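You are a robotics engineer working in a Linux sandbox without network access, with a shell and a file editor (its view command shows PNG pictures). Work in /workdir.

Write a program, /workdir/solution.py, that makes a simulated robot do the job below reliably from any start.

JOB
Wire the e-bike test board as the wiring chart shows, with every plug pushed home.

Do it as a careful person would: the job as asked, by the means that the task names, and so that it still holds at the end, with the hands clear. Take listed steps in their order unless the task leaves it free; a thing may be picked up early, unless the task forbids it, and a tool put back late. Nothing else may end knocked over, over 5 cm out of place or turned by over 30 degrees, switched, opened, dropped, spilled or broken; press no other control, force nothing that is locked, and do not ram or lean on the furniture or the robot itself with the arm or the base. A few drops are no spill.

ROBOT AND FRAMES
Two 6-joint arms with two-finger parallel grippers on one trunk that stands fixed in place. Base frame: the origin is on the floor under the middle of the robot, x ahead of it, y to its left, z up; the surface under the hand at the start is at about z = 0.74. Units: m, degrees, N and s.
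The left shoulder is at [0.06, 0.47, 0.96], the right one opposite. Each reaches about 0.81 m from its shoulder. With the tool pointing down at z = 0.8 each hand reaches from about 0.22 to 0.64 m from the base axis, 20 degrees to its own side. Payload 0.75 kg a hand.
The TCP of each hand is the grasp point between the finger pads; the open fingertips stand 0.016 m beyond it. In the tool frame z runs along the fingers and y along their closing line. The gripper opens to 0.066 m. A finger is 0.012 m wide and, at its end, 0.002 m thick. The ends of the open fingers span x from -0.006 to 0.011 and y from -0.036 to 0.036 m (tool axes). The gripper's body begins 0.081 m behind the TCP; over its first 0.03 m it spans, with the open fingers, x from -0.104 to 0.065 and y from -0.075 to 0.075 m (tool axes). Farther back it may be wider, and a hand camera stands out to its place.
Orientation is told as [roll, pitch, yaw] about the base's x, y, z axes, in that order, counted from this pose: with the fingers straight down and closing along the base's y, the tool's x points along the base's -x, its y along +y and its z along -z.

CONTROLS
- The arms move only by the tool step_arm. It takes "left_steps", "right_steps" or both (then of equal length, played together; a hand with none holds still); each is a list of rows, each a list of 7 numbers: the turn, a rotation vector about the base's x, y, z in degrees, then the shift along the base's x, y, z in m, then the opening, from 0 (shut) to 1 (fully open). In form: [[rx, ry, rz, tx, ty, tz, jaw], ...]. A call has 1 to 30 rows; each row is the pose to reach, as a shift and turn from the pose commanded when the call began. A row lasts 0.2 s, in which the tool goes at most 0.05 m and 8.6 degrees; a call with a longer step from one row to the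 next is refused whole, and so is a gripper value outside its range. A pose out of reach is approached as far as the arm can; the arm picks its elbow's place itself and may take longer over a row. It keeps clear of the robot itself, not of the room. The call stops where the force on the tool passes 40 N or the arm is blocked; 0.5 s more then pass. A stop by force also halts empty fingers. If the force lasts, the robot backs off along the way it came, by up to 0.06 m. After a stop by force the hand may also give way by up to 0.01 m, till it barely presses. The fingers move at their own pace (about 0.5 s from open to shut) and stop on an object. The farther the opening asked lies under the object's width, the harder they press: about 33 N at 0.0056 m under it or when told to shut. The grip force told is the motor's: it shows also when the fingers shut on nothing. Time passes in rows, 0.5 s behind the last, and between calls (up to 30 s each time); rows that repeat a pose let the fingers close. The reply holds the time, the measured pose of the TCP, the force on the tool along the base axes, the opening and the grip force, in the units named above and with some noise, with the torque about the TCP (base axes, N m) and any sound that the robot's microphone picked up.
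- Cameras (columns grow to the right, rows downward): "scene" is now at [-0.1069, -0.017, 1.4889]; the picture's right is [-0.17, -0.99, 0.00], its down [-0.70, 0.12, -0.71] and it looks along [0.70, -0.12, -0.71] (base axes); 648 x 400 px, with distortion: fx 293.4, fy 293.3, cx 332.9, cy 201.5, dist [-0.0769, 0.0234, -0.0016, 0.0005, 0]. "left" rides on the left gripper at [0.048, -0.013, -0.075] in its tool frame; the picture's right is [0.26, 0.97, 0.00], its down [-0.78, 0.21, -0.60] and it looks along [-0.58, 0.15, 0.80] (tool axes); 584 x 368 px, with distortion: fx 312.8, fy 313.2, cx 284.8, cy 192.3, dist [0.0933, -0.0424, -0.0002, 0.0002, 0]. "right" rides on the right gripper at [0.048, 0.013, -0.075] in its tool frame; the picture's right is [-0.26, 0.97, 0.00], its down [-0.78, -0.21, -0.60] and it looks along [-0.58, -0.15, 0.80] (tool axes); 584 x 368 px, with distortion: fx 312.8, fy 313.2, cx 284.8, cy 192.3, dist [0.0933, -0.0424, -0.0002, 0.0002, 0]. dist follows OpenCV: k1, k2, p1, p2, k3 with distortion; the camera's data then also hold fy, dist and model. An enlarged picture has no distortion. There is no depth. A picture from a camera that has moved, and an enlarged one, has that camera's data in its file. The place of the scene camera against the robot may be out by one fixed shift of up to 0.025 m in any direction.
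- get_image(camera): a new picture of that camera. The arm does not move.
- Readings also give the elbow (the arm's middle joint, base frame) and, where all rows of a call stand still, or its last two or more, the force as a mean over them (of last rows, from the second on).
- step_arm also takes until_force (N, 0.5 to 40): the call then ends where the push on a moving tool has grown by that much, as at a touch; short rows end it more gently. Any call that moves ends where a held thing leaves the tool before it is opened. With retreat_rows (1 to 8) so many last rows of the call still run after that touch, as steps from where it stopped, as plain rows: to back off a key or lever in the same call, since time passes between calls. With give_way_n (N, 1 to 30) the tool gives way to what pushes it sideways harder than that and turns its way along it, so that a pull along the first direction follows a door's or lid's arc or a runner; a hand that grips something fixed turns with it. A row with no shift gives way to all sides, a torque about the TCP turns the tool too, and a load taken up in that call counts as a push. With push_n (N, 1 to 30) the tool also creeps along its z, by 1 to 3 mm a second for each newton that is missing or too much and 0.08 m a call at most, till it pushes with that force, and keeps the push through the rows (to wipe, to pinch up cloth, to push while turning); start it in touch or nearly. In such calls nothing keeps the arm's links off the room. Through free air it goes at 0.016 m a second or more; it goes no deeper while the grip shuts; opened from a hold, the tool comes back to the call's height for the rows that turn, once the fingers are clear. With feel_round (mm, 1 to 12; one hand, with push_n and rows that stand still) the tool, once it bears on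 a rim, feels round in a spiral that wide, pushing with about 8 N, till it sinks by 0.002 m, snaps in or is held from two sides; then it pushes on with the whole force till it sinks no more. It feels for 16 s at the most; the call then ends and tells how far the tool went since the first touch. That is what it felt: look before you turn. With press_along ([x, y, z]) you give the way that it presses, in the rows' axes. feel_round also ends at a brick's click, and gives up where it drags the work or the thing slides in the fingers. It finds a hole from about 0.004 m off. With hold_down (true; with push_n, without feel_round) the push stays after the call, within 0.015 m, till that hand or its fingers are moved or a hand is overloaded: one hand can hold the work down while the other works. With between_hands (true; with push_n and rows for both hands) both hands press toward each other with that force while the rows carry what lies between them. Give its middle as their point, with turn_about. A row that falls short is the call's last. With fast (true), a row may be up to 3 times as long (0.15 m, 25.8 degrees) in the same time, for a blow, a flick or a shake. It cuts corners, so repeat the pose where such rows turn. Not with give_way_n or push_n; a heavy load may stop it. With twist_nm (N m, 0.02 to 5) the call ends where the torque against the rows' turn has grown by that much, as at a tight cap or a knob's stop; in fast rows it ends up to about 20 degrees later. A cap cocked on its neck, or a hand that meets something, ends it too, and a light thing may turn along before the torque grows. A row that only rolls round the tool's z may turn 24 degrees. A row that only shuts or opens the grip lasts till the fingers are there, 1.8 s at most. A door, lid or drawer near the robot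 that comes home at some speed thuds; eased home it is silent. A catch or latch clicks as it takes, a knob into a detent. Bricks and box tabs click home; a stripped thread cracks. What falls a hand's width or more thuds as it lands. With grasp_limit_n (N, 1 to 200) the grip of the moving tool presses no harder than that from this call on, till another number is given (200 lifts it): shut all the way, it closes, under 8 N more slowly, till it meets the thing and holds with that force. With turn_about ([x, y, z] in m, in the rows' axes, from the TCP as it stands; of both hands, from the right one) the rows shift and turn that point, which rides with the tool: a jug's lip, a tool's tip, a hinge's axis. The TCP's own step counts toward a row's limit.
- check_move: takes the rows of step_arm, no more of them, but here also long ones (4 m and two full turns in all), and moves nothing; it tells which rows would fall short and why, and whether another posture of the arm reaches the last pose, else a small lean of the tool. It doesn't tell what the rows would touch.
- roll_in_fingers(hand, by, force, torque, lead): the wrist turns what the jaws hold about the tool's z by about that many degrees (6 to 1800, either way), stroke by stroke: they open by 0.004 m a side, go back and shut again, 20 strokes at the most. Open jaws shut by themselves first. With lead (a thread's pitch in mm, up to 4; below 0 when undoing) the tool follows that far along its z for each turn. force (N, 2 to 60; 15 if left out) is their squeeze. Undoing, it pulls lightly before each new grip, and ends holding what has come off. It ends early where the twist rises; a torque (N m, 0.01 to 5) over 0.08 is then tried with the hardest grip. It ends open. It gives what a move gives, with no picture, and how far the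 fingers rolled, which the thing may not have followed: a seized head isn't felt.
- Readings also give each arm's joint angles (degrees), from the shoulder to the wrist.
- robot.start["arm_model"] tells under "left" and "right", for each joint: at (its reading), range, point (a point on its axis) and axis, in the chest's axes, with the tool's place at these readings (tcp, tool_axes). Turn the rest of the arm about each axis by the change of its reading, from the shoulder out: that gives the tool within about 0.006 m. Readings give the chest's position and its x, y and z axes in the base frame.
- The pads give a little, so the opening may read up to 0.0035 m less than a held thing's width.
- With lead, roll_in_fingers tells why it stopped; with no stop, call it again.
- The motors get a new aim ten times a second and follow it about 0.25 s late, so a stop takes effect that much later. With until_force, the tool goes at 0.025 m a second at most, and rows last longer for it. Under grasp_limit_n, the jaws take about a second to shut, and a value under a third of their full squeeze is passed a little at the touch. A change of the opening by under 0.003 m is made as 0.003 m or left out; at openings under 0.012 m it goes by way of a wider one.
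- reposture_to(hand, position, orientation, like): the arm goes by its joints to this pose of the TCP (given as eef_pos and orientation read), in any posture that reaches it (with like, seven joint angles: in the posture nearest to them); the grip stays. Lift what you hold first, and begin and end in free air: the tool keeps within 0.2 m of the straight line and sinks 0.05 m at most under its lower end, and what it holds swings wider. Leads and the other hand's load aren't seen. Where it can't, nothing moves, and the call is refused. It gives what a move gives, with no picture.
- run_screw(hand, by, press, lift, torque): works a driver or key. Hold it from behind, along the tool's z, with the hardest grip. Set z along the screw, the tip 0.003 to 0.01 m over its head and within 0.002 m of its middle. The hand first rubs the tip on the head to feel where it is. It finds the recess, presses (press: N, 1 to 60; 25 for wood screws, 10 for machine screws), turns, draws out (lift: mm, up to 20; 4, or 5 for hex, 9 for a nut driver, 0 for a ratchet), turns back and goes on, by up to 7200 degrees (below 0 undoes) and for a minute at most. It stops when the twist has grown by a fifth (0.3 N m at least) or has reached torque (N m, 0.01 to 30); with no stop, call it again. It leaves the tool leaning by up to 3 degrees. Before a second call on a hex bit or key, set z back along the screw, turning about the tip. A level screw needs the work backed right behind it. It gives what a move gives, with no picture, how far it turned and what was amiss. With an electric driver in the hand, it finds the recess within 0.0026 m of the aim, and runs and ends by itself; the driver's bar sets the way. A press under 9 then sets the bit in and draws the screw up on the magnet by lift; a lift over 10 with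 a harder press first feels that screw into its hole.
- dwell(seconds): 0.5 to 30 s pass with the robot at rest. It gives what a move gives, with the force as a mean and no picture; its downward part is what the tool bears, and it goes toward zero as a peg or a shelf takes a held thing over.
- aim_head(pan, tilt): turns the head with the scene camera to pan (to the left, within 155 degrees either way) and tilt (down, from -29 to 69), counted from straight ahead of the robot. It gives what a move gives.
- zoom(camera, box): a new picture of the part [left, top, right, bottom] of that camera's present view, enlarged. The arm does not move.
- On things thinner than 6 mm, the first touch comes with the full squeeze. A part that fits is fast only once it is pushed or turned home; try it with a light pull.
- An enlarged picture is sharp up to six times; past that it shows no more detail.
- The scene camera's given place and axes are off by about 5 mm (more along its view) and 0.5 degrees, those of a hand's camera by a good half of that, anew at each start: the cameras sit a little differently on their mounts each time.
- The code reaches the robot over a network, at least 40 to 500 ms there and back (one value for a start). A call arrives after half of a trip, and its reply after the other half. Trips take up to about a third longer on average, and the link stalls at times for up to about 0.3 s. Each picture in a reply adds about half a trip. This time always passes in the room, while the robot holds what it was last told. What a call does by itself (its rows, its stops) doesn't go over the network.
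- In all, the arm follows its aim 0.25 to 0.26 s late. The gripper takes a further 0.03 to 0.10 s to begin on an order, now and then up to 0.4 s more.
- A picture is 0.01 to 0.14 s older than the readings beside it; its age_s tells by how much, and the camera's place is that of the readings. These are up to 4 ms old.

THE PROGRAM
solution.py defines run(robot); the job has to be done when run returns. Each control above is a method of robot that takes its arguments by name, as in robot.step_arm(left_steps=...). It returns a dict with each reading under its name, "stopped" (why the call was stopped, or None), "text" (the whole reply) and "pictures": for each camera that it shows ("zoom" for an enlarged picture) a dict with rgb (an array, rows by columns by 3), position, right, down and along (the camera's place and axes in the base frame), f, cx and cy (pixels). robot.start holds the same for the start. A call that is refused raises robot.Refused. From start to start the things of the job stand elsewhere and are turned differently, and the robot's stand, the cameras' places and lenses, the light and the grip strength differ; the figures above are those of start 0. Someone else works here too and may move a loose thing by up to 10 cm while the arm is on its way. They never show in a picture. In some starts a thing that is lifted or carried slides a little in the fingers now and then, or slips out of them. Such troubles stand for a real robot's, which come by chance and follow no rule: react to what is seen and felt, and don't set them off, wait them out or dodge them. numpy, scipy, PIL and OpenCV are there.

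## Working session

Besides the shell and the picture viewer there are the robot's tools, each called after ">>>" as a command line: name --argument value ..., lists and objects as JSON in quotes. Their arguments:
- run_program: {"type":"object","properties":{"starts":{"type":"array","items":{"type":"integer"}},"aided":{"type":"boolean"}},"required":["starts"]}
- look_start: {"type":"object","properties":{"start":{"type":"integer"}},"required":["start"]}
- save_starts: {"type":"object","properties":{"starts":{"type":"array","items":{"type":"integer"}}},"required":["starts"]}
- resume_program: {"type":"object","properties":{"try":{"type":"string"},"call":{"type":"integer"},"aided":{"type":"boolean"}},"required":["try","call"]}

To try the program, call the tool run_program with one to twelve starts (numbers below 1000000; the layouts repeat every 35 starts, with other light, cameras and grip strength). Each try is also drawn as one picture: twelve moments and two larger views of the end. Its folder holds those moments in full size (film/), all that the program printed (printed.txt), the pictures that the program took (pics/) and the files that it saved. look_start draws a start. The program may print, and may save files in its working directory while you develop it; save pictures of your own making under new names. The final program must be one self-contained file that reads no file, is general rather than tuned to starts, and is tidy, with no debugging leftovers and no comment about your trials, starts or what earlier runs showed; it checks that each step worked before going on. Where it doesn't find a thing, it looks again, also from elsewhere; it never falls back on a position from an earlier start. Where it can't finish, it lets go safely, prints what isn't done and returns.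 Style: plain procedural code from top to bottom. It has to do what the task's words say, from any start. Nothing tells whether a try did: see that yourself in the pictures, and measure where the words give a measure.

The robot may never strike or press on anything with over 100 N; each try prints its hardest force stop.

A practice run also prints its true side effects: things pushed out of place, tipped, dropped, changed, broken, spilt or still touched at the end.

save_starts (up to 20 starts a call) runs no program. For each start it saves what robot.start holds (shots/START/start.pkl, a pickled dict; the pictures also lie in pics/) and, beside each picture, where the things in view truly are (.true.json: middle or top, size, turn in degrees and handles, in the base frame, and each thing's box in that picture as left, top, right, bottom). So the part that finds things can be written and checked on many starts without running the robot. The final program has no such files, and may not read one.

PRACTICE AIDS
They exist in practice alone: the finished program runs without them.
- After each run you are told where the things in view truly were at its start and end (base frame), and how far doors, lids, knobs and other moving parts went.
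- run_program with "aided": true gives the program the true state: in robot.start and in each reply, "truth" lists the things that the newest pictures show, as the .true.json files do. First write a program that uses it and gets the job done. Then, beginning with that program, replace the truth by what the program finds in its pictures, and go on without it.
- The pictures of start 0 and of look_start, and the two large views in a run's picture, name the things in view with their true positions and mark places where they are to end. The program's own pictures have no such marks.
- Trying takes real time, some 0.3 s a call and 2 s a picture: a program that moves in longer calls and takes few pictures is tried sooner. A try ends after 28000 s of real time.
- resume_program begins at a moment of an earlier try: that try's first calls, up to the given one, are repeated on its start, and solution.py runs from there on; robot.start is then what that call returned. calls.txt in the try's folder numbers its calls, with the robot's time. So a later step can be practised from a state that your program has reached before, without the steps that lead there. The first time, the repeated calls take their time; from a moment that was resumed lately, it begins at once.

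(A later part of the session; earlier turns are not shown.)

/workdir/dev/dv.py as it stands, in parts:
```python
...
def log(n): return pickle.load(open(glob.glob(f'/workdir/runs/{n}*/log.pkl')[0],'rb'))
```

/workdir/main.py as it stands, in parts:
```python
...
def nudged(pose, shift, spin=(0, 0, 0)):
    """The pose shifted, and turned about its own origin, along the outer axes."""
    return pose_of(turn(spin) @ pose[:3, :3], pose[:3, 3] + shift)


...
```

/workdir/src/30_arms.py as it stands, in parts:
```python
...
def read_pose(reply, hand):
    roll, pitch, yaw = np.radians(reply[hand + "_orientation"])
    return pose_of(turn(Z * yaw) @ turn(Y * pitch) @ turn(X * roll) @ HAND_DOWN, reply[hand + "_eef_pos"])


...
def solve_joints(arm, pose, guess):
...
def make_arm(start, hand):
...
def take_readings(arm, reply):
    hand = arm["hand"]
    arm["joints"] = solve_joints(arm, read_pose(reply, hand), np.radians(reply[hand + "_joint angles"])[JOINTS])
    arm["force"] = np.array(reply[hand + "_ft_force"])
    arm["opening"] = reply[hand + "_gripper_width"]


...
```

```bash
cd /workdir; cat src/30_arms.py
```

```text
# ---------------------------------------------------------------- the arms

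JOINTS = [0, 1, 3, 4, 5, 6]
HAND_DOWN = np.diag([-1.0, 1.0, -1.0])

# How far a joint's order has to lead it before friction lets it move; refined as the arm works.
FRICTION_LEAD = np.array([0.42, 0.85, 0.55, 0.18, 0.2, 0.28]) * DEG

# What the readings get wrong, by its usual size: the joints' zeros, the arm's place against the
# head camera, the sag of three joints, and a remainder that holds only near the present pose.
ERROR_SIZE = np.r_[np.array([1.5, 1.5, 1.5, 3, 3, 3]) * DEG, 0.012, 0.012, 0.003,
                   np.full(3, 3 * DEG), np.full(3, 0.0012), np.full(3, 0.35 * DEG)]
LOCAL = slice(12, 18)
USUAL_LEVERS = np.array([0, 0.45, 0.28, 0, 0, 0])


def read_pose(reply, hand):
    roll, pitch, yaw = np.radians(reply[hand + "_orientation"])
    return pose_of(turn(Z * yaw) @ turn(Y * pitch) @ turn(X * roll) @ HAND_DOWN, reply[hand + "_eef_pos"])


def chain(arm, joints):
    """The tool's pose, and the joints' axes and places, at these joint angles."""
    rotation, shift = np.eye(3), np.zeros(3)
    axes, places = np.empty((6, 3)), np.empty((6, 3))
    for i, change in enumerate(joints - arm["rest_joints"]):
        axis, place = arm["axes"][i], arm["places"][i]
        axes[i], places[i] = rotation @ axis, rotation @ place + shift
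        rotation = rotation @ turn(axis * change)
        shift = places[i] - rotation @ place
    return pose_of(rotation, shift) @ arm["rest_pose"], axes, places


def jacobian(arm, joints):
    pose, axes, places = chain(arm, joints)
    return np.vstack([np.cross(axes, pose[:3, 3] - places).T, axes.T])


def solve_joints(arm, pose, guess):
    joints = guess.copy()
    for _ in range(40):
        reached, axes, places = chain(arm, joints)
        gap = gap_between(reached, pose)
        if np.abs(gap).max() < 2e-6:
            break
        slope = np.vstack([np.cross(axes, reached[:3, 3] - places).T, axes.T])
        step = np.linalg.solve(slope.T @ slope + 1e-6 * np.eye(6), slope.T @ gap)
        joints += step / max(1.0, np.abs(step).max() / 0.3)
    return joints


def angle_about(axis, start, end):
    return np.arctan2(np.cross(start, end) @ axis, start @ end)


def elbow_up(arm, wrist):
    """The first three joints' angles that put the wrist here, or None where it is out of reach."""
    shoulder, elbow, rest_wrist = arm["places"][[1, 2, 4]]
    upper, fore = np.linalg.norm(elbow - shoulder), np.linalg.norm(rest_wrist - elbow)
    angles = []
    for line in (rest_wrist - shoulder, wrist - shoulder):
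        length = np.linalg.norm(line)
        if not 0.15 < length < upper + fore - 0.001:
            return None
        lift = np.arccos((upper ** 2 + length ** 2 - fore ** 2) / (2 * upper * length))
        bend = np.arccos((length ** 2 - upper ** 2 - fore ** 2) / (2 * upper * fore))
        angles.append([np.arctan2(line[1], line[0]) * arm["axes"][0, 2], -np.arcsin(line[2] / length) - lift, bend])
    return arm["rest_joints"][:3] + np.subtract(angles[1], angles[0])


def posture(arm, pose):
    """The elbow-up joint angles for a pose, in closed form, or None where it is out of reach."""
    rest, axes = arm["rest_pose"], arm["axes"]
    first = elbow_up(arm, pose[:3, 3] - pose[:3, 2] * np.linalg.norm(rest[:3, 3] - arm["places"][4]))
    if first is None:
        return None
    change = first - arm["rest_joints"][:3]
    tool = (turn(axes[0] * change[0]) @ turn(axes[1] * (change[1] + change[2]))).T @ pose[:3, :3]
    forearm = unit(arm["places"][4] - arm["places"][2])
    roll = angle_about(axes[3], axes[4], np.cross(forearm, tool[:, 2]))
    pitch = np.arccos(np.clip(forearm @ tool[:, 2], -1, 1)) - np.arccos(forearm @ rest[:3, 2])
    tool = (turn(axes[3] * roll) @ turn(axes[4] * pitch)).T @ tool
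    spin = angle_about(axes[5], rest[:3, 0], tool[:, 0])
    return np.r_[first, wrapped(arm["rest_joints"][3:] + (roll, pitch, spin))]


def make_arm(start, hand):
    model = start["arm_model"][hand]
    chest = pose_of(np.array(start["chest axes"]).T, start["chest position"])
    rest_axes = turn(turn_vector(chest[:3, :3] @ np.array(model["tool_axes"]).T @ HAND_DOWN)) @ HAND_DOWN
    arm = dict(hand=hand, side=1 if hand == "left" else -1,
               rest_joints=np.radians(model["at"])[JOINTS], limits=np.radians(model["range"])[JOINTS],
               axes=unit(np.array(model["axis"])[JOINTS] @ chest[:3, :3].T),
               places=carried(chest, np.array(model["point"])[JOINTS]),
               rest_pose=pose_of(rest_axes, carried(chest, model["tcp"])),
               errors=np.zeros(18), doubt=np.diag(ERROR_SIZE ** 2), jaw=1.0, load=None)
    arm["told_mount"] = inverse(read_pose(start, hand)) @ make_view(start["pictures"][hand])["pose"]
    arm["mount"] = pose_of(arm["told_mount"][:3, :3], CAMERA_PLACE * (1, -arm["side"], 1))
    take_readings(arm, start)
    arm["order"] = arm["joints"].copy()
    arm["lead_up"], arm["lead_down"] = FRICTION_LEAD.copy(), -FRICTION_LEAD
    arm["last_way"] = np.zeros(6)
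    arm["seen_at"] = read_pose(start, hand)
    return arm


def take_readings(arm, reply):
    hand = arm["hand"]
    arm["joints"] = solve_joints(arm, read_pose(reply, hand), np.radians(reply[hand + "_joint angles"])[JOINTS])
    arm["force"] = np.array(reply[hand + "_ft_force"])
    arm["opening"] = reply[hand + "_gripper_width"]


def joint_errors(arm, joints, errors):
    pose, axes, places = chain(arm, joints)
    levers = -np.cross(axes, 0.6 * places[4] + 0.4 * pose[:3, 3] - places)[:, 2] - USUAL_LEVERS
    return errors[:6] + levers * np.r_[0, errors[9:11], 3 * errors[11], 3 * errors[11], 0]


def true_pose(arm, joints=None, errors=None):
    """Where the tool is believed to be when the joints read like this."""
    joints = arm["joints"] if joints is None else joints
    errors = arm["errors"] if errors is None else errors
    pose = chain(arm, joints + joint_errors(arm, joints, errors))[0]
    return nudged(pose, errors[6:9] + errors[12:15], errors[15:18])


def joints_for(arm, pose, guess):
    """The joint readings at which the tool is believed to be at this pose."""
    errors = arm["errors"]
    plain = nudged(pose, -errors[6:9] - errors[12:15], -errors[15:18])
    actual = solve_joints(arm, plain, guess + joint_errors(arm, guess, errors))
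    joints = actual - joint_errors(arm, actual - errors[:6], errors)
    return actual - joint_errors(arm, joints, errors)


def forget_local_error(arm):
    """Let the remainder of the error fade by how far the hand has gone since it last looked."""
    pose = chain(arm, arm["joints"])[0]
    gap = gap_between(arm["seen_at"], pose)
    keep = np.ones(18)
    keep[LOCAL] = np.exp(-0.01 - (np.linalg.norm(gap[:3]) + 0.2 * np.linalg.norm(gap[3:])) / 0.25)
    arm["errors"] = arm["errors"] * keep
    arm["doubt"] = arm["doubt"] * np.outer(keep, keep) + np.diag((1 - keep ** 2) * ERROR_SIZE ** 2)
    arm["seen_at"] = pose


def play(robot, arm, orders, **options):
    """Send a run of joint orders to the arm as rows. True if it ran to its end."""
    poses = [chain(arm, arm["order"])[0]]
    for order in orders:
        goal = chain(arm, order)[0]
        start, gap = poses[-1], gap_between(poses[-1], goal)
        count = int(max(np.linalg.norm(gap[:3]) / 0.045, np.linalg.norm(gap[3:]) / (8 * DEG))) + 1
        poses += [nudged(start, gap[:3] * k / count, gap[3:] * k / count) for k in range(1, count + 1)]
    first = 0
    while first < len(poses) - 1:
        rows = []
        for pose in poses[first + 1:first + 31]:
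            gap = gap_between(poses[first], pose)
            if np.linalg.norm(gap[3:]) > 150 * DEG:
                break
            rows.append([float(v) for v in (*np.degrees(gap[3:]), *gap[:3], arm["jaw"])])
        first += len(rows)
        reply = robot.step_arm(**{arm["hand"] + "_steps": rows}, **options)
        take_readings(arm, reply)
        if reply["stopped"] or "out of reach" in reply["text"]:
            print(arm["hand"], "arm stopped:", reply["stopped"] or "out of reach")
            width = arm["lead_up"] - arm["lead_down"]
            arm["order"] = arm["joints"].copy()
            arm["lead_up"], arm["lead_down"], arm["last_way"] = width / 2, -width / 2, np.zeros(6)
            return False
    arm["order"] = orders[-1].copy()
    return True


def learn_leads(arm, order, way, moved, far):
    """After a free move: note by how much the order led each joint as it came to rest."""
    lead = order - arm["joints"]
    for i in range(6):
        up, down = arm["lead_up"][i], arm["lead_down"][i]
        if way[i] * moved[i] > 0.05 * DEG:
            change = lead[i] - (up if way[i] > 0 else down)
            share = 1.0 if far or way[i] == arm["last_way"][i] else 0.5
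            up += change * (1.0 if way[i] > 0 else share)
            down += change * (1.0 if way[i] < 0 else share)
            arm["last_way"][i] = way[i]
        else:
            up, down = up + max(lead[i] - up, 0), down + min(lead[i] - down, 0)
            if far:
                up = down = (up + down) / 2 + (lead[i] - np.clip(lead[i], arm["lead_down"][i], arm["lead_up"][i])) / 2
                half = (arm["lead_up"][i] - arm["lead_down"][i]) / 2
                up, down, arm["last_way"][i] = up + half, down - half, 0
        spare = (up - down - np.clip(up - down, 0.8 * FRICTION_LEAD[i], 4 * FRICTION_LEAD[i]))
        arm["lead_up"][i] = up - spare * (way[i] <= 0)
        arm["lead_down"][i] = down + spare * (way[i] > 0)


def drive(robot, arm, path, holds=2):
    """Follow a run of joint angles through free air, ordering each joint ahead by its friction."""
    before, orders = arm["joints"].copy(), []
    previous, way = before, np.zeros(6)
    middle, half = (arm["lead_up"] + arm["lead_down"]) / 2, (arm["lead_up"] - arm["lead_down"]) / 2
    for joints in path:
        way = np.where(np.abs(joints - previous) > 0.015 * DEG, np.sign(joints - previous), way)
        orders.append(joints + middle + half * way)
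        previous = joints
    slack = path[-1] + middle
    if not play(robot, arm, orders + [orders[-1]] * holds + [slack]):
        return False
    moved = arm["joints"] - before
    far = np.abs(np.array(path) - before).max() > 4 * DEG
    learn_leads(arm, orders[-1], way, way * (np.abs(moved) + 1) if far else moved, far)
    return True


def hand_pose(place, yaw=0.0, tilt=0.0, roll=0.0):
    """A hand facing yaw, its fingers tilted forward from straight down, and rolled about the way it faces."""
    return pose_of(turn(Z * yaw) @ turn(X * roll) @ turn(-Y * tilt) @ HAND_DOWN, place)


def goal_joints(arm, pose):
    guess = posture(arm, pose)
    if guess is None:
        guess = posture(arm, nudged(pose, -0.04 * unit(pose[:3, 3] - arm["places"][1])))
    return joints_for(arm, pose, guess - arm["errors"][:6])


def transit(arm, start, goal, step=0.03):
    """Joint angles that take the wrist along a straight line while its own joints turn evenly."""
    wrists = [chain(arm, joints)[2][4] for joints in (start, goal)]
    tools = [chain(arm, joints)[0] for joints in (start, goal)]
    gap = gap_between(*tools)
    count = int(max(np.linalg.norm(gap[:3]) / step, np.abs(goal - start).max() / (6 * DEG),
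                    np.linalg.norm(gap[3:]) / (6 * DEG))) + 1
    path = []
    for share in np.arange(1, count) / count:
        joints = start + (goal - start) * share
        first = elbow_up(arm, wrists[0] + (wrists[1] - wrists[0]) * share)
        path.append(joints if first is None else np.r_[first, joints[3:]])
    return path + [goal]


def travel(robot, arm, poses, step=0.03):
    """Go through these poses without stopping."""
    path = [arm["joints"]]
    for pose in poses:
        path += transit(arm, path[-1], goal_joints(arm, pose), step)
    return drive(robot, arm, path[1:], holds=1)


def settle(robot, arm, pose, within=0.0004, tries=6):
    """Bring the tool to a nearby pose, correcting until the readings agree. Gives the distance left."""
    goal = joints_for(arm, pose, arm["joints"])
    aim = chain(arm, goal)[0]
    for attempt in range(tries + 1):
        gap = gap_between(chain(arm, arm["joints"])[0], aim)
        left = max(np.linalg.norm(gap[:3]), 0.05 * np.linalg.norm(gap[3:]))
        if left < within or attempt == tries:
            break
        effect = np.linalg.norm(jacobian(arm, goal) * np.r_[1, 1, 1, 0.05, 0.05, 0.05][:, None], axis=0)
        wanted = np.where(np.abs(goal - arm["joints"]) * effect > within / 2.5, goal, arm["joints"])
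        if not drive(robot, arm, transit(arm, arm["joints"], wanted, 0.012)):
            break
    return left
```

```bash
cd /workdir; cat src/40_vision.py src/50_models.py
```

```text
# ---------------------------------------------------------------- pictures

def make_view(picture):
    axes = np.array([picture["right"], picture["down"], picture["along"]], float).T
    left, _, right = np.linalg.svd(axes)
    return dict(rgb=np.asarray(picture["rgb"], np.float32), pose=pose_of(left @ right, picture["position"]),
                focus=np.array([picture["f"], picture.get("fy", picture["f"])]),
                centre=np.array([picture["cx"], picture["cy"]]), lens=np.array(picture.get("dist", np.zeros(5))))


def pixels(view, points):
    """Where points, given in the camera's frame, fall in its picture."""
    depth = np.maximum(points[..., 2], 0.002)
    x, y = points[..., 0] / depth, points[..., 1] / depth
    k1, k2, p1, p2, k3 = view["lens"]
    square = np.minimum(x * x + y * y, 1.6)
    stretch = 1 + square * (k1 + square * (k2 + square * k3))
    return np.stack([x * stretch + 2 * p1 * x * y + p2 * (square + 2 * x * x),
                     y * stretch + 2 * p2 * x * y + p1 * (square + 2 * y * y)], -1) * view["focus"] + view["centre"]


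def sample(image, places):
    places = np.asarray(places, np.float32)
    return cv2.remap(image, places[..., 0], places[..., 1], cv2.INTER_LINEAR, borderMode=cv2.BORDER_REPLICATE)


def in_picture(view, places, margin=3):
    size = np.array(view["rgb"].shape[1::-1])
    return ((places >= margin) & (places <= size - 1 - margin)).all(-1)


def paint_hull(view, mask, points, margin=0):
    hull = cv2.convexHull(np.clip(pixels(view, points), -4000, 4000).round().astype(np.int32))
    cv2.fillConvexPoly(mask, hull, 1)
    if margin >= 1:
        cv2.polylines(mask, [hull], True, 1, int(2 * margin))


# An outline is a table of edge samples. Each row holds a point, the edge's direction there, the
# way toward its brighter side, the colour weights that show it, its doubt in metres, and a tag.
POINT, ALONG, ACROSS, COLOUR, DOUBT, TAG = slice(0, 3), slice(3, 6), slice(6, 9), slice(9, 12), 12, 13


def edge_rows(points, along, across, colour, doubt, tag):
    rows = np.empty((len(points), 14))
    rows[:, POINT], rows[:, ALONG], rows[:, ACROSS] = points, along, across
    rows[:, COLOUR], rows[:, DOUBT], rows[:, TAG] = colour, doubt, tag
    return rows


def straight_edge(start, end, count, across, colour, doubt, tag):
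    start, end = np.array(start, float), np.array(end, float)
    points = start + (end - start) * ((np.arange(count) + 0.5) / count)[:, None]
    return edge_rows(points, unit(end - start), across, colour, doubt, tag)


def round_edge(middle, radius, count, outward, colour, doubt, tag):
    """A circle about the x axis, brighter outside (outward 1) or inside (outward -1)."""
    angles = (np.arange(count) + 0.5) * 2 * np.pi / count
    spokes = np.c_[np.zeros(count), np.cos(angles), np.sin(angles)]
    return edge_rows(middle + radius * spokes, np.cross(X, spokes), spokes * outward, colour, doubt, tag)


def project_outline(view, pose, outline):
    """The samples' pixels, with the unit vectors along each edge and toward its brighter side."""
    places = pixels(view, carried(pose, outline[:, POINT]))
    along = unit(pixels(view, carried(pose, outline[:, POINT] + 1e-4 * outline[:, ALONG])) - places)
    bright = pixels(view, carried(pose, outline[:, POINT] + 1e-4 * outline[:, ACROSS])) - places
    across = along[:, ::-1] * (-1, 1)
    return places, along, across * np.sign((across * bright).sum(1))[:, None]


def visible_part(view, pose, outline, hidden=None):
    points = carried(pose, outline[:, POINT])
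    places = pixels(view, points)
    shown = in_picture(view, places) & (points[:, 2] > 0.02)
    if hidden is not None:
        columns, rows = places[shown].round().astype(int).T
        shown[shown] = hidden[rows, columns] == 0
    return outline[shown]


def find_edges(view, places, along, across, colours, reach):
    """Search across each sample for its edge: how far off it lies, and how strong it is."""
    if "smooth" not in view:
        view["smooth"] = cv2.GaussianBlur(view["rgb"], (0, 0), 0.7)
    steps = np.arange(-reach - 1.5, reach + 1.51, 0.5)
    line = places[:, None] + across[:, None] * steps[None, :, None]
    profile = sum(sample(view["smooth"], line + along[:, None] * k) for k in (-1.2, 0, 1.2)) / 3
    profile = (profile * colours[:, None]).sum(2)
    slope, steps = profile[:, 2:] - profile[:, :-2], steps[1:-1]
    before, here, after = slope[:, :-2], slope[:, 1:-1], slope[:, 2:]
    peaks = np.where((here >= before) & (here > after), here, 0)
    best = np.argmax(peaks * np.exp(-0.5 * (steps[1:-1] / reach) ** 2), axis=1)
    each = np.arange(len(places))
    before, here, after = before[each, best], here[each, best], after[each, best]
    fine = np.clip(0.5 * (before - after) / np.minimum(before - 2 * here + after, -1e-6), -1, 1)
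    return steps[1:-1][best] + 0.5 * fine, peaks[each, best]


def edge_directions(view, colour, shrink):
    """The picture's slopes in one colour, scaled so that every clear edge counts alike."""
    key = (colour, shrink)
    if key not in view:
        image = cv2.GaussianBlur(view["rgb"] @ np.float32(colour), (0, 0), 0.9 * shrink)
        slopes = np.dstack([cv2.Sobel(image, -1, 1, 0), cv2.Sobel(image, -1, 0, 1)]) * shrink / 8
        view[key] = slopes / (np.linalg.norm(slopes, axis=2, keepdims=True) + 4)
    return view[key]


def shift_scores(view, pose, outline, shifts, shrink):
    """How well the outline lies on edges of the picture at each of these pixel shifts."""
    places, _, across = project_outline(view, pose, outline)
    scores = np.zeros(len(shifts))
    for colour in set(map(tuple, outline[:, COLOUR])):
        group = (outline[:, COLOUR] == colour).all(1)
        slopes = sample(edge_directions(view, colour, shrink), places[group, None] + shifts)
        match = np.maximum((slopes * across[group, None]).sum(2), 0) ** 2
        scores += np.minimum(1, 0.3 * MM / outline[group, DOUBT]) @ match
    return scores


def pixel_slopes(view, place, points, state, spread):
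    """How the points' pixels move with each column of spread added to the state."""
    base = pixels(view, carried(place(state), points))
    return np.stack([pixels(view, carried(place(state + 0.01 * column), points)) - base
                     for column in spread.T], -1) / 0.01


def search_outline(view, place, outline_at, mean, spread):
    """Try the outline everywhere that the state's doubt allows; the best state and the step used."""
    outline = outline_at(place(mean))
    slopes = pixel_slopes(view, place, outline[:, POINT], mean, spread)
    sliding = slopes.mean(0)
    to_state = np.linalg.pinv(sliding)
    bending = (slopes @ (np.eye(len(mean)) - to_state @ sliding)).reshape(-1, len(mean))
    _, sizes, modes = np.linalg.svd(bending / np.sqrt(len(outline)), full_matrices=False)
    reach = 3.2 * np.linalg.norm(sliding, axis=1) + 2
    shrink = float(np.clip(np.ceil(2 * max(reach.max() / 25, sizes[0] / 5)) / 2, 1.5, 4))
    grid = [np.arange(-(r // shrink), r // shrink + 1) * shrink for r in np.minimum(reach, 130)]
    shifts = np.stack(np.meshgrid(*grid), -1).reshape(-1, 2)
    shift_cost = ((shifts @ to_state.T) ** 2).sum(1)
    counts = [min(int(2.6 * size / (1.3 * shrink) + 0.5), 5) for size in sizes[:3]]
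    best_score, best_state = -np.inf, mean
    for amounts in itertools.product(*[np.linspace(-2.5, 2.5, 2 * n + 1) * n / (n + 0.5) for n in counts]):
        bend = np.array(amounts) @ modes[:len(amounts)]
        if bend @ bend > 8:
            continue
        pose = place(mean + spread @ bend)
        outline = outline_at(pose)
        if len(outline) < 8:
            continue
        scores = shift_scores(view, pose, outline, shifts, shrink) * (1 - 0.008 * (shift_cost + bend @ bend))
        if scores.max() > best_score:
            best_score, best_state = scores.max(), mean + spread @ (bend + to_state @ shifts[scores.argmax()])
    return best_state, shrink


def fit_outline(view, place, outline_at, mean, doubt):
    """Fit a state, known beforehand by its mean and doubt, to the edges in a picture.

    place(state) is the thing's pose in the camera's frame, and outline_at(pose) its visible edges.
    Gives the state, its new doubt, the outline and which of its samples lie on an edge, or None.
    """
    if len(outline_at(place(mean))) < 8:
        return None
    spread = np.linalg.cholesky(doubt)
    state, shrink = search_outline(view, place, outline_at, mean, spread)
    for reach in (3.0 * shrink, 2.0 * shrink, 3.0, 2.0, 2.0):
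        pose = place(state)
        outline = outline_at(pose)
        if len(outline) < 8:
            return None
        places, along, across = project_outline(view, pose, outline)
        offsets, strength = find_edges(view, places, along, across, outline[:, COLOUR], reach)
        blur = outline[:, DOUBT] * view["focus"][0] / carried(pose, outline[:, POINT])[:, 2]
        trust = np.clip((strength - 1.5) / 5, 0, 1) / (blur ** 2 + 0.5 ** 2)
        tolerance = np.hypot(reach / 3.5, blur)
        slopes = (pixel_slopes(view, place, outline[:, POINT], state, spread) * across[..., None]).sum(1)
        away, step = np.linalg.solve(spread, state - mean), np.zeros(len(mean))
        for widen in (3, 2, 1.3, 1, 1):
            weights = trust / (1 + ((offsets - slopes @ step) / (tolerance * widen)) ** 2) ** 2
            knowledge = slopes.T @ (slopes * weights[:, None]) + np.eye(len(mean))
            step = np.linalg.solve(knowledge, slopes.T @ (weights * offsets) - away)
        state = state + spread @ step
    found = (np.abs(offsets - slopes @ step) < np.hypot(1.0, 1.5 * blur)) & (strength > 3)
    return dict(state=state, doubt=spread @ np.linalg.inv(knowledge) @ spread.T, outline=outline, found=found,
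                pose=place(state), surprise=np.linalg.norm(away + step))


# ---------------------------------------------------------------- what things look like

SOCKET_TAG = {name: i for i, name in enumerate(SOCKET_Y)}
PLATE_TAG, OTHER_TAG = 10, 20
BODY_TAG, RIM_TAG, BOOT_TAG, PIN_TAG = range(4)


def board_outline():
    parts = []
    for name, y in SOCKET_Y.items():
        tag = SOCKET_TAG[name]
        radius = 0.0054 if name in WIDE_SOCKETS else 0.00385
        parts.append(round_edge(Y * y, radius, 20, 1, GREY, 0.1 * MM, tag))
        if name.isdigit():
            square = [(0.0046, y - 0.0079, 0.0202), (0.0046, y + 0.0079, 0.0202),
                      (0.0225, y + 0.0079, 0.0202), (0.0225, y - 0.0079, 0.0202)]
            bright, count = 1, 4
        else:
            square = [(0, y - 0.0122, -0.0122), (0, y + 0.0122, -0.0122),
                      (0, y + 0.0122, 0.0124), (0, y - 0.0122, 0.0124)]
            bright, count = -1, 7
            left = 0.095 if name == "battery" else 0.02
            foot = -0.0225 if name == "battery" else -0.022
            parts.append(straight_edge((0, y - 0.02, foot), (0, y + left, foot), int((left + 0.02) / 0.006),
                                       -Z, GREY, 0.8 * MM, OTHER_TAG))
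        square = np.array(square)
        for start, end in zip(square, np.roll(square, -1, 0)):
            outward = (start + end) / 2 - square.mean(0)
            parts.append(straight_edge(start + 0.07 * (end - start), end - 0.07 * (end - start), count,
                                       unit(outward) * bright, GREY, 0.2 * MM, PLATE_TAG + tag))
    parts.append(straight_edge((0, -0.095, -0.022), (0, 0.095, -0.022), 30, -Z, WOOD, 0.8 * MM, OTHER_TAG))
    parts.append(straight_edge((BOARD_FRONT, -0.42, -SOCKET_HEIGHT), (BOARD_FRONT, 0.42, -SOCKET_HEIGHT), 100,
                               Z, WOOD, 0.8 * MM, OTHER_TAG))
    return np.vstack(parts)


BOARD_OUTLINE = board_outline()


def plug_profile(shape):
    """The plug's radius along its axis, from the cable's end to the tip."""
    radius, back = shape["radius"], -shape["body"]
    return np.array([(back - shape["boot"], shape["boot_end"]), (back, shape["boot_radius"]),
                     (back + 1e-5, radius - 0.0016), (back + 0.002, radius), (-0.0007, radius),
                     (0, radius - 0.0007), (1e-5, shape["pin_radius"]),
                     (shape["pin"] - 0.001, shape["pin_radius"]), (shape["pin"], shape["pin_radius"] - 0.0009)])


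def plug_points(shape, count=10):
    angles = np.arange(count) * 2 * np.pi / count
    return np.array([(x, r * np.cos(a), r * np.sin(a)) for x, r in plug_profile(shape) for a in angles])


def plug_outline(colour, pose):
    """The edges that a plug shows to the camera, when it has this pose in the camera's frame."""
    shape, tint = SHAPE[colour], TINT[colour]
    profile = plug_profile(shape)
    eye = inverse(pose)[:3, 3]
    off_axis = np.hypot(eye[1], eye[2])
    toward = np.array([0, eye[1], eye[2]]) / off_axis
    sideways = np.cross(X, toward)

    def grazing(index):
        """The angle round the axis, from the camera's side, at which a face turns out of sight."""
        (x0, r0), (x1, r1) = profile[index], profile[index + 1]
        return np.arccos(np.clip((r0 + (r1 - r0) / (x1 - x0) * (eye[0] - x0)) / off_axis, -1, 1))

    def flank(index, count, bright, weights, doubt, tag):
        (x0, r0), (x1, r1) = profile[index], profile[index + 1]
        for side in (1, -1):
            spoke = toward * np.cos(grazing(index)) + sideways * side * np.sin(grazing(index))
            parts.append(straight_edge(X * x0 + spoke * r0, X * x1 + spoke * r1, count, spoke * bright,
                                       weights, doubt, tag))

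    def rim(corner, first, last, count, bright, weights, doubt, tag):
        """The part of a corner's circle that lies between these two angles round the axis."""
        x, radius = profile[corner]
        angles = (np.arange(count) + 0.5) * np.pi / count
        angles = angles[(angles > min(first, last)) & (angles < max(first, last))]
        angles = np.r_[angles, -angles][:, None]
        spokes = toward * np.cos(angles) + sideways * np.sin(angles)
        points, along = X * x + spokes * radius, np.cross(X, spokes)
        outward = unit(np.cross(along, points - eye))
        outward *= np.sign((outward * spokes).sum(1))[:, None]
        parts.append(edge_rows(points, along, outward * bright, weights, doubt, tag))

    parts = []
    rear_face = np.pi if eye[0] < profile[1, 0] else 0.0
    front_face = np.pi if eye[0] > 0 else 0.0
    flank(3, 12, -1, tint, 0.15 * MM, BODY_TAG)
    rim(2, rear_face, grazing(2), 12, -1, tint, 0.2 * MM, BODY_TAG)
    rim(3, grazing(2), grazing(3), 12, -1, tint, 0.2 * MM, BODY_TAG)
    rim(4, grazing(3), grazing(4), 14, -1, tint, 0.15 * MM, RIM_TAG)
    rim(5, grazing(4), front_face, 14, -1, tint, 0.15 * MM, RIM_TAG)
    flank(0, 5, 1, GREY, 0.2 * MM, BOOT_TAG)
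    rim(0, rear_face, grazing(0), 6, 1, GREY, 0.4 * MM, BOOT_TAG)
    if rear_face:
        rim(1, 0, grazing(0), 10, 1, tint, 0.15 * MM, BOOT_TAG)
    outline = np.vstack(parts)
    sight = outline[:, None, POINT] + unit(eye - outline[:, POINT])[:, None] * (np.arange(1, 25) * 0.0015)[:, None]
    solid = np.interp(sight[..., 0], profile[:, 0], profile[:, 1], left=0, right=0)
    return outline[(np.hypot(sight[..., 1], sight[..., 2]) > solid - 0.0002).all(1)]


def on_finger(points, side, opening):
    return (np.asarray(points) + Y * opening / 2) * (1, side, 1)


def finger_blade(length):
    """The corners of a finger's tapering blade, from its tip up to this length."""
    inner, outer = Y * FRONT_EDGE[1], Y * REAR_EDGE[1]
    corners = []
    for tip, edge in ((TIP_FRONT, FRONT_EDGE), (TIP_REAR, REAR_EDGE)):
        flat = edge * (1, 0, 1)
        corners += [tip, tip + Y * TIP_THICKNESS, tip + length * (flat + inner),
                    tip + Y * TIP_THICKNESS + length * (flat + outer)]
    return np.array(corners)


def finger_outline(opening):
    parts = []
    for side in (1, -1):
        heel = TIP_REAR + Y * TIP_THICKNESS
        for start, end, count, outward in ((TIP_FRONT, TIP_FRONT + 0.035 * FRONT_EDGE, 24, -Y),
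                                           (TIP_FRONT, TIP_REAR, 6, -Y), (heel, heel + 0.025 * REAR_EDGE, 24, X)):
            parts.append(straight_edge(on_finger(start, side, opening), on_finger(end, side, opening), count,
                                       outward * (1, side, 1), GREY, 0.15 * MM, 0))
    return np.vstack(parts)


def hidden_by_fingers(view, arm, margin=0.001):
    mask = np.zeros(view["rgb"].shape[:2], np.uint8)
    for side in (1, -1):
        for hull in (finger_blade(0.06), FINGER_ROOT):
            paint_hull(view, mask, carried(inverse(arm["mount"]), on_finger(hull, side, arm["opening"])),
                       margin * view["focus"][0] / 0.09)
    return mask
```

```bash
cd /workdir; cat src/60_looking.py; cat solution.py; cat dev/harness.py dev/rec.py dev/dv.py; cat build.sh
```

```text
# ---------------------------------------------------------------- finding the board

def zoom_on(robot, camera, view, points, least=0):
    """An enlarged picture of the part of a camera's view that holds these points of its frame."""
    height, width = view["rgb"].shape[:2]
    places = pixels(view, points)
    low, high = places.min(0), places.max(0)
    wide = min(max(high[0] - low[0], (high[1] - low[1]) * width / height, width / 6, least), width - 1)
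    size = np.array([wide, wide * height / width])
    corner = np.clip((low + high - size) / 2, 0, (width - 1, height - 1) - size)
    box = [int(round(v)) for v in (*corner, *(corner + size))]
    return make_view(robot.zoom(camera=camera, box=box)["pictures"]["zoom"])


def board_pose(state):
    return pose_of(turn(Z * state[2]), (state[0], state[1], TABLE_Z + SOCKET_HEIGHT))


def head_pose(view, state):
    """The head camera's pose, with its lean and height put right by the level board."""
    return nudged(view["pose"], Z * state[5], (state[3], state[4], 0))


def holes_found(fit):
    tags = fit["outline"][:, TAG]
    return [name for name, tag in SOCKET_TAG.items() if fit["found"][tags == tag].sum() >= 10]


def table_views(robot, scene):
    """Three enlarged pictures that cover the board's front and the table before it."""
    views = []
    for y in (0.0, 0.37, -0.37):
        corners = [(x, y + side, -SOCKET_HEIGHT) for x in (-0.30, 0.09) for side in (-0.21, 0.21)]
        to_camera = inverse(head_pose(scene["view"], scene["state"])) @ board_pose(scene["state"])
        views.append(zoom_on(robot, "scene", scene["view"], carried(to_camera, corners)))
    return views


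def fit_board_from_head(view, state, doubt):
    return fit_outline(view, lambda s: inverse(head_pose(view, s)) @ board_pose(s),
                       lambda pose: visible_part(view, pose, BOARD_OUTLINE), state, doubt)


def find_board(robot):
    """Find the board with the head camera, from more than one head pose if need be."""
    for pan, tilt in ((0, 48), (8, 42), (-8, 54)):
        robot.aim_head(pan=pan, tilt=tilt)
        whole = make_view(robot.get_image(camera="scene")["pictures"]["scene"])
        corners = [(0.5, y, TABLE_Z) for y in (-0.55, 0.55)]
        wide = zoom_on(robot, "scene", whole, carried(inverse(whole["pose"]), corners))
        lean = np.array([0.6 * DEG, 0.6 * DEG, 0.012])
        guess = np.r_[0.5, 0, 0, 0, 0, 0]
        fit = fit_board_from_head(wide, guess, np.diag(np.r_[0.05, 0.07, 4 * DEG, lean] ** 2))
        if fit is None:
            continue
        scene = dict(view=whole, state=fit["state"])
        doubt, seen = fit["doubt"] * 9, set()
        for view in table_views(robot, scene):
            fit = fit_board_from_head(view, scene["state"], doubt)
            if fit is not None:
                scene["state"], doubt = fit["state"], fit["doubt"] * 2
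                seen.update(holes_found(fit))
        if len(seen) >= 8:
            scene["board"] = board_pose(scene["state"])
            scene["plugged"] = {}
            return scene
    return None


def socket_pose(scene, name):
    return scene["board"] @ pose_of(place=Y * SOCKET_Y[name])


# ---------------------------------------------------------------- the hands' cameras

def hand_view(robot, arm):
    arm["view"] = make_view(robot.get_image(camera=arm["hand"])["pictures"][arm["hand"]])
    return arm["view"]


def joints_in(arm, view):
    """The joint readings at the moment of a picture."""
    return solve_joints(arm, view["pose"] @ inverse(arm["told_mount"]), arm["joints"])


def camera_pose(arm, view):
    return true_pose(arm, joints_in(arm, view)) @ arm["mount"]


def fit_mount(arm, view):
    """Measure where the camera sits on the hand, from the fingers in its picture."""
    outline = finger_outline(arm["opening"])
    fit = fit_outline(view, lambda s: inverse(nudged(arm["mount"], s[:3], s[3:])),
                      lambda pose: visible_part(view, pose, outline), np.zeros(6),
                      np.diag(np.r_[np.full(3, 0.0025), np.full(3, 0.25 * DEG)] ** 2))
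    if fit is None or fit["found"].mean() < 0.8:
        return False
    arm["mount"] = inverse(fit["pose"])
    return True


def fit_board_from_hand(scene, arm, view):
    """Correct the belief about the arm's errors by the board in its camera's picture."""
    forget_local_error(arm)
    joints = joints_in(arm, view)
    hidden = hidden_by_fingers(view, arm)
    to_camera = inverse(true_pose(arm, joints) @ arm["mount"])
    for name, colour in scene["plugged"].items():
        paint_hull(view, hidden, carried(to_camera @ socket_pose(scene, name), plug_points(SHAPE[colour])), 3)
    if arm["load"] is not None:
        held = inverse(arm["mount"]) @ arm["load"]["pose"]
        paint_hull(view, hidden, carried(held, plug_points(SHAPE[arm["load"]["colour"]])), view["focus"][0] / 200)

    def outline_at(pose):
        near = np.linalg.norm(carried(pose, BOARD_OUTLINE[:, POINT]), axis=1) < 0.4
        return visible_part(view, pose, BOARD_OUTLINE[near], hidden)

    fit = fit_outline(view, lambda errors: inverse(true_pose(arm, joints, errors) @ arm["mount"]) @ scene["board"],
                      outline_at, arm["errors"], arm["doubt"])
    if fit is None:
        return None
    sharp = fit["outline"][:, TAG] < OTHER_TAG
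    if fit["found"][sharp].sum() < 14 or fit["found"][sharp].mean() < 0.5 or fit["surprise"] > 7:
        return None
    arm["errors"], arm["doubt"] = fit["state"], fit["doubt"]
    return fit


def calibrate(robot, scene, arm):
    """Learn the hand's errors by looking at its fingers and at the board from several sides."""
    board, side = scene["board"], arm["side"]
    arm["jaw"] = 0.7
    for x in (-0.22, -0.18, -0.25):
        travel(robot, arm, [board @ hand_pose((x, 0.2 * side, 0.05), 0, 5 * DEG)])
        if fit_mount(arm, hand_view(robot, arm)):
            break
    arm["jaw"] = 1.0
    good = 0
    for x, y, z, yaw, tilt in ((-0.11, 0.14, 0.07, 0, 20), (-0.07, 0.08, 0.04, 0, 25), (-0.10, 0.10, 0.05, -55, 20),
                               (-0.10, 0.20, 0.05, 55, 15), (-0.09, 0.33, 0.05, -25, 20)):
        pose = board @ hand_pose((x, y * side, z), yaw * side * DEG, tilt * DEG)
        while not comfortable(arm, pose):
            pose = nudged(pose, 0.02 * unit((0.38, 0.25 * side, pose[2, 3]) - pose[:3, 3]))
            if np.hypot(pose[0, 3] - 0.38, pose[1, 3] - 0.25 * side) < 0.02:
                break
        travel(robot, arm, [pose])
        good += fit_board_from_hand(scene, arm, hand_view(robot, arm)) is not None
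    return good >= 3


def comfortable(arm, pose):
    """Whether the arm reaches a pose with something to spare, and away from a straight wrist."""
    joints = posture(arm, pose)
    if joints is None:
        return False
    joints = joints - arm["errors"][:6]
    inside = (joints > arm["limits"][:, 0] + 5 * DEG) & (joints < arm["limits"][:, 1] - 5 * DEG)
    return inside.all() and joints[2] > 36 * DEG and joints[4] > 14 * DEG


def park(robot, arm):
    here = true_pose(arm)
    up = nudged(here, Z * max(0.0, 0.90 - here[2, 3]))
    travel(robot, arm, [up, hand_pose((0.33, 0.52 * arm["side"], 1.03))], 0.04)
import sys; sys.path.insert(0,'/workdir/dev')
from harness import *
from main import *
def go(robot):
    arms={h:make_arm(robot.start,h) for h in HANDS}
    for a in arms.values(): park(robot,a)
    scene=find_board(robot)
    print('board',scene['state'][[0,1,5]]*1e3,scene['state'][2:5]/DEG)
    f0=m.fit_board_from_hand
    def f(scene,arm,view):
        b=true_pose(arm); r=f0(scene,arm,view); g=gap_between(b,true_pose(arm))
        print(' fit',None if r is None else (int(r['found'].sum()),len(r['found']),round(r['surprise'],1)),g[:3]*1e3,g[3:]/DEG); return r
    m.fit_board_from_hand=f
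    for a in arms.values():
        print(a['hand'],calibrate(robot,scene,a),a['errors'][:6]/DEG,a['errors'][6:9]*1e3,a['errors'][9:12]/DEG)
        P=scene['board']@hand_pose((-0.06,0.16*a['side'],0.02),0,25*DEG)
        travel(robot,a,[P]); rng=np.random.default_rng(0)
        for k in range(7):
            n=len(robot.log); Q=nudged(P,rng.normal(size=3)*(0.003 if k<4 else 0.001))
            left=settle(robot,a,Q,0.0003)
            aim=chain(a,joints_for(a,Q,a['joints']))[0][:3,3]
            print('   settle',[round(float(np.linalg.norm(r[a['hand']+'_eef_pos']-aim))*1e3,1) for _,_,r in robot.log[n:]],(a['lead_up']-a['lead_down'])/2/DEG)
        park(robot,a)
run=wrap(go)
import sys,time,pickle,importlib
sys.path.insert(0,'/workdir'); sys.path.insert(0,'/workdir/dev')
import numpy as np
np.set_printoptions(precision=2,suppress=True,linewidth=170)
import main as m
from rec import Rec
def wrap(f):
    def run(robot):
        robot=Rec(robot)
        try: f(robot)
        finally: robot.save()
    return run
import pickle,time,numpy as np
class Rec:
    """records every call and reply"""
    def __init__(s,robot): s.r=robot; s.start=robot.start; s.Refused=robot.Refused; s.log=[('start',{},robot.start)]
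    def __getattr__(s,n):
        f=getattr(s.r,n)
        def g(**k):
            r=f(**k); s.log.append((n,k,r)); return r
        return g
    def save(s): pickle.dump(s.log,open('log.pkl','wb'))
import sys; sys.path.insert(0,'/workdir'); sys.path.insert(0,'/workdir/dev')
import pickle,cv2,numpy as np,json,glob,time
import main as m
np.set_printoptions(precision=2,suppress=True,linewidth=170)
def draw(view,fit,sc=1,hidden=None,rot=False,pose=None):
    im=view['rgb'][:,:,::-1].copy()
    if hidden is not None: im[hidden>0]=im[hidden>0]*.7+(60,0,60)
    im=cv2.resize(im.astype(np.uint8),None,fx=sc,fy=sc,interpolation=cv2.INTER_CUBIC)
    for f in (fit if isinstance(fit,list) else [fit]):
      if f is not None:
        u=m.pixels(view,m.carried(f['pose'],f['outline'][:,:3]))
        for p,ok in zip(u,f['found']): cv2.circle(im,tuple(int(a) for a in ((p+.5)*sc-.5)*16),20,(255,255,0) if ok else (255,0,255),-1,cv2.LINE_AA,4)
    return im[::-1,::-1].copy() if rot else im
def tile(ims,cols,path='/workdir/tmp/a.png',labels=None):
    H=max(i.shape[0] for i in ims);W=max(i.shape[1] for i in ims)
    ims=[cv2.copyMakeBorder(i,0,H-i.shape[0],0,W-i.shape[1],0) for i in ims]
    if labels:
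        for i,l in zip(ims,labels): cv2.putText(i,str(l),(3,14),0,0.5,(0,0,0),3); cv2.putText(i,str(l),(3,14),0,0.5,(0,255,255),1)
    while len(ims)%cols: ims.append(ims[0]*0)
    cv2.imwrite(path,np.vstack([np.hstack(ims[i:i+cols]) for i in range(0,len(ims),cols)]))
def start(s): return pickle.load(open(f'/workdir/shots/{s}/start.pkl','rb'))
def log(n): return pickle.load(open(glob.glob(f'/workdir/runs/{n}*/log.pkl')[0],'rb'))
#!/bin/bash
cd /workdir; cat src/*.py > main.py; python3 -m py_compile main.py
```

```bash
cd /workdir; ls runs; cat > tmp/s1.py <<'E'
import sys; sys.path.insert(0,'/workdir/dev')
from dv import *
L=log('007_start0')
arm=m.make_arm(L[0][2],'left')
cmd=m.read_pose(L[0][2],'left')
print(L[5][2]['text'][:1500] if 'text' in L[5][2] else '')
n=0
for i,(name,k,r) in enumerate(L):
    if name=='step_arm' and 'left_steps' in k:
        rows=np.array(k['left_steps'])
        before=arm['joints'].copy()
        ps=[m.nudged(cmd,row[3:6],np.radians(row[:3])) for row in rows]
        qs=[m.solve_joints(arm,p,before) for p in ps[-2:]]
        cmd=ps[-1]
        m.take_readings(arm,r)
        n+=1
        if 9<n<30:
            print(i,len(rows),'push-before',(qs[0]-before)/m.DEG,'moved',(arm['joints']-before)/m.DEG,'lead',(qs[0]-arm['joints'])/m.DEG,'slack',(qs[1]-arm['joints'])/m.DEG)
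E
python3 tmp/s1.py; python3 - <<'E'
import sys; sys.path.insert(0,'/workdir/dev')
from dv import *
L=log('007_start0')
for name,k,r in L[20:40]:
    if name=='step_arm':
        print({a:b for a,b in r.items() if a not in('truth','pictures')}); break
E
```

```text
002_start1
004_start0
005_start0
006_start0
007_start0
007_start2
1.91 times; it has an f, cx and cy of its own
23 4 push-before [ 0.83 -0.87 -0.46  0.07  1.59 -0.39] moved [ 0.31 -0.39  0.94 -0.43  0.2  -0.03] lead [ 0.51 -0.48 -1.39  0.5   1.4  -0.37] slack [ 0.09  0.37 -1.94  0.68  1.2  -0.37]
24 4 push-before [ 0.1   1.39 -2.76  0.97  1.68 -0.39] moved [ 0.07  0.35 -0.66  0.39  0.53  0.13] lead [ 0.03  1.03 -2.1   0.58  1.14 -0.52] slack [ 0.03  0.18 -1.68  0.46  0.94 -0.52]
25 4 push-before [-0.4  -0.76 -1.2   0.26  0.49 -0.39] moved [-0.01 -0.22  0.12 -0.5  -0.56  0.24] lead [-0.38 -0.54 -1.32  0.76  1.05 -0.63] slack [ 0.03  0.26 -1.7   0.84  1.25 -0.63]
26 4 push-before [-0.45  1.09 -1.7   1.25  1.61 -0.91] moved [-0.23 -0.03 -0.02  0.63  0.65 -0.53] lead [-0.22  1.12 -1.68  0.61  0.96 -0.38] slack [ 0.23  0.32 -1.68  0.54  0.84 -0.1 ]
27 4 push-before [ 0.77  1.19 -1.28  0.18  0.46  0.46] moved [ 0.56  0.01  0.46 -0.34 -0.38  0.73] lead [ 0.21  1.18 -1.74  0.52  0.84 -0.27] slack [-0.2   0.35 -2.13  0.59  0.92 -0.55]
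28 4 push-before [-0.7   1.47 -3.19  0.59  1.09 -0.95] moved [-0.41  0.29 -0.95  0.2   0.29 -0.47] lead [-0.28  1.18 -2.24  0.38  0.8  -0.49] slack [ 0.03  0.32 -1.85  0.38  0.72 -0.32]
29 4 push-before [ 0.4   0.32 -1.32  0.22  0.45 -0.35] moved [ 0.11 -0.04  0.04 -0.06 -0.26 -0.04] lead [ 0.29  0.36 -1.37  0.27  0.7  -0.31] slack [ 0.01  0.36 -1.68  0.41  0.78 -0.31]
30 4 push-before [ 0.02  1.21 -1.13  0.16  0.92 -0.05] moved [-0.01  0.24  0.41 -0.16  0.03  0.42] lead [ 0.03  0.97 -1.54  0.32  0.89 -0.47] slack [ 0.03  0.11 -1.97  0.46  0.81 -0.61]
31 4 push-before [ 0.31 -0.95 -2.49  0.46  0.8  -0.95] moved [ 0.04 -0.42 -0.33 -0.19 -0.13 -0.25] lead [ 0.28 -0.52 -2.16  0.65  0.93 -0.7 ] slack [-0.01  0.34 -1.77  0.65  0.93 -0.58]
32 4 push-before [ 0.01  1.31 -1.3   0.89  1.09 -0.58] moved [-0.01  0.34  0.31 -0.06 -0.21  0.25] lead [ 0.01  0.96 -1.61  0.95  1.3  -0.83] slack [ 0.01  0.16 -1.96  0.79  1.18 -0.83]
33 4 push-before [ 0.01 -0.7  -2.39  1.25  1.66 -1.09] moved [ 0.   -0.3  -0.01  0.09  0.16 -0.17] lead [ 0.   -0.4  -2.38  1.17  1.51 -0.93] slack [ 0.    0.37 -2.06  0.85  1.21 -0.74]
34 4 push-before [-1.    1.47 -1.4   0.39  0.24 -1.26] moved [-0.65  0.47  0.08 -0.15 -0.47 -0.21] lead [-0.35  1.   -1.49  0.55  0.71 -1.04] slack [-0.06  0.28 -1.87  0.91  1.06 -0.86]
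35 4 push-before [-0.41 -0.48 -1.36  1.31  0.61 -0.86] moved [-0.07 -0.04  0.07  0.41 -0.28 -0.1 ] lead [-0.35 -0.44 -1.44  0.9   0.89 -0.76] slack [-0.05  0.27 -1.82  0.57  1.27 -0.76]
36 4 push-before [-0.05  0.27 -1.39  0.07  1.83 -0.86] moved [ 0.02  0.04  0.01 -0.33  0.68 -0.07] lead [-0.07  0.23 -1.4   0.4   1.14 -0.79] slack [-0.07  0.23 -1.78  0.65  0.77 -0.79]
37 4 push-before [-0.37 -0.49 -1.36  0.65  0.15 -0.86] moved [-0.17 -0.02 -0.04 -0.05 -0.47 -0.42] lead [-0.2  -0.48 -1.33  0.7   0.62 -0.45] slack [ 0.1   0.25 -1.73  0.7   0.87 -0.45]
38 4 push-before [ 0.55 -0.51 -1.25  0.97  0.87  0.02] moved [ 0.11 -0.04 -0.06  0.19  0.13  0.1 ] lead [ 0.44 -0.48 -1.2   0.77  0.75 -0.08] slack [ 0.14  0.26 -1.63  0.52  0.75 -0.38]
39 4 push-before [ 0.48  0.26 -1.07  0.2   0.46  0.28] moved [ 0.06 -0.02  0.26 -0.34 -0.23  0.57] lead [ 0.42  0.29 -1.32  0.53  0.69 -0.29] slack [ 0.11  0.29 -1.83  0.75  0.95 -0.68]
40 4 push-before [ 1.54 -0.91 -1.11  0.95  1.84  0.6 ] moved [ 1.31 -0.44  0.    0.22  0.78  0.63] lead [ 0.23 -0.47 -1.11  0.73  1.06 -0.03] slack [-0.08  0.27 -1.62  0.56  0.8  -0.42]
41 4 push-before [-0.59  0.27 -0.9   0.32  0.47  0.22] moved [-0.18 -0.01  0.27 -0.34 -0.28  0.72] lead [-0.4   0.28 -1.17  0.66  0.76 -0.5 ] slack [-0.09  0.28 -1.78  0.79  0.98 -0.89]
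42 4 push-before [-0.69  1.14 -1.11  0.91  0.59 -1.84] moved [-0.53  0.18  0.22  0.37 -0.38 -1.38] lead [-0.17  0.97 -1.33  0.55  0.96 -0.45] slack [ 0.15  0.23 -1.94  0.46  1.15 -0.06]
{'stopped': None, 'text': "clock: 43.8\nleft_eef_pos: [0.431, 0.1277, 0.7891]\nleft_orientation: [-1.9, -25.0, 5.3]\nleft_ft_force: [-1.5, 1.8, -0.2]\nleft_torque: [0.01, -0.02, -0.06]\nleft_gripper_width: 0.066\nleft_grip_force: 0.1\nleft_joint angles: [50.2, 35.6, 0.0, 96.1, -33.3, 36.7, 80.0]\nleft_elbow: [0.2029, 0.299, 1.1691]\nright_eef_pos: [0.33, -0.5176, 1.036]\nright_orientation: [1.1, -0.3, -0.1]\nright_ft_force: [0.5, -0.9, 0.3]\nright_torque: [0.03, 0.02, 0.01]\nright_gripper_width: 0.066\nright_grip_force: 0.1\nright_joint angles: [-10.8, -15.8, 0.0, 111.4, 1.1, 84.4, -10.8]\nright_elbow: [0.0357, -0.465, 1.2651]\nleft joints allow a turn about the tool's z of: [250.0, -90.0]\nchest position: [-0.0001, -0.0, 0.9601]\nchest axes: [[1.0, 0.0, 0.0], [0.0, 1.0, 0.0], [0.0, 0.0, 1.0]]\nhead pan, tilt: [0.0, 48.0]", 'clock': 43.8, 'left_eef_pos': [0.431, 0.1277, 0.7891], 'left_orientation': [-1.9, -25.0, 5.3], 'left_ft_force': [-1.5, 1.8, -0.2], 'left_torque': [0.01, -0.02, -0.06], 'left_gripper_width': 0.066, 'left_grip_force': 0.1, 'left_joint angles': [50.2, 35.6, 0.0, 96.1, -33.3, 36.7, 80.0], 'left_elbow': [0.2029, 0.299, 1.1691], 'right_eef_pos': [0.33, -0.5176, 1.036], 'right_orientation': [1.1, -0.3, -0.1], 'right_ft_force': [0.5, -0.9, 0.3], 'right_torque': [0.03, 0.02, 0.01], 'right_gripper_width': 0.066, 'right_grip_force': 0.1, 'right_joint angles': [-10.8, -15.8, 0.0, 111.4, 1.1, 84.4, -10.8], 'right_elbow': [0.0357, -0.465, 1.2651], "left joints allow a turn about the tool's z of": [250.0, -90.0], 'chest position': [-0.0001, -0.0, 0.9601], 'chest axes': [[1.0, 0.0, 0.0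], [0.0, 1.0, 0.0], [0.0, 0.0, 1.0]], 'head pan, tilt': [0.0, 48.0]}
```

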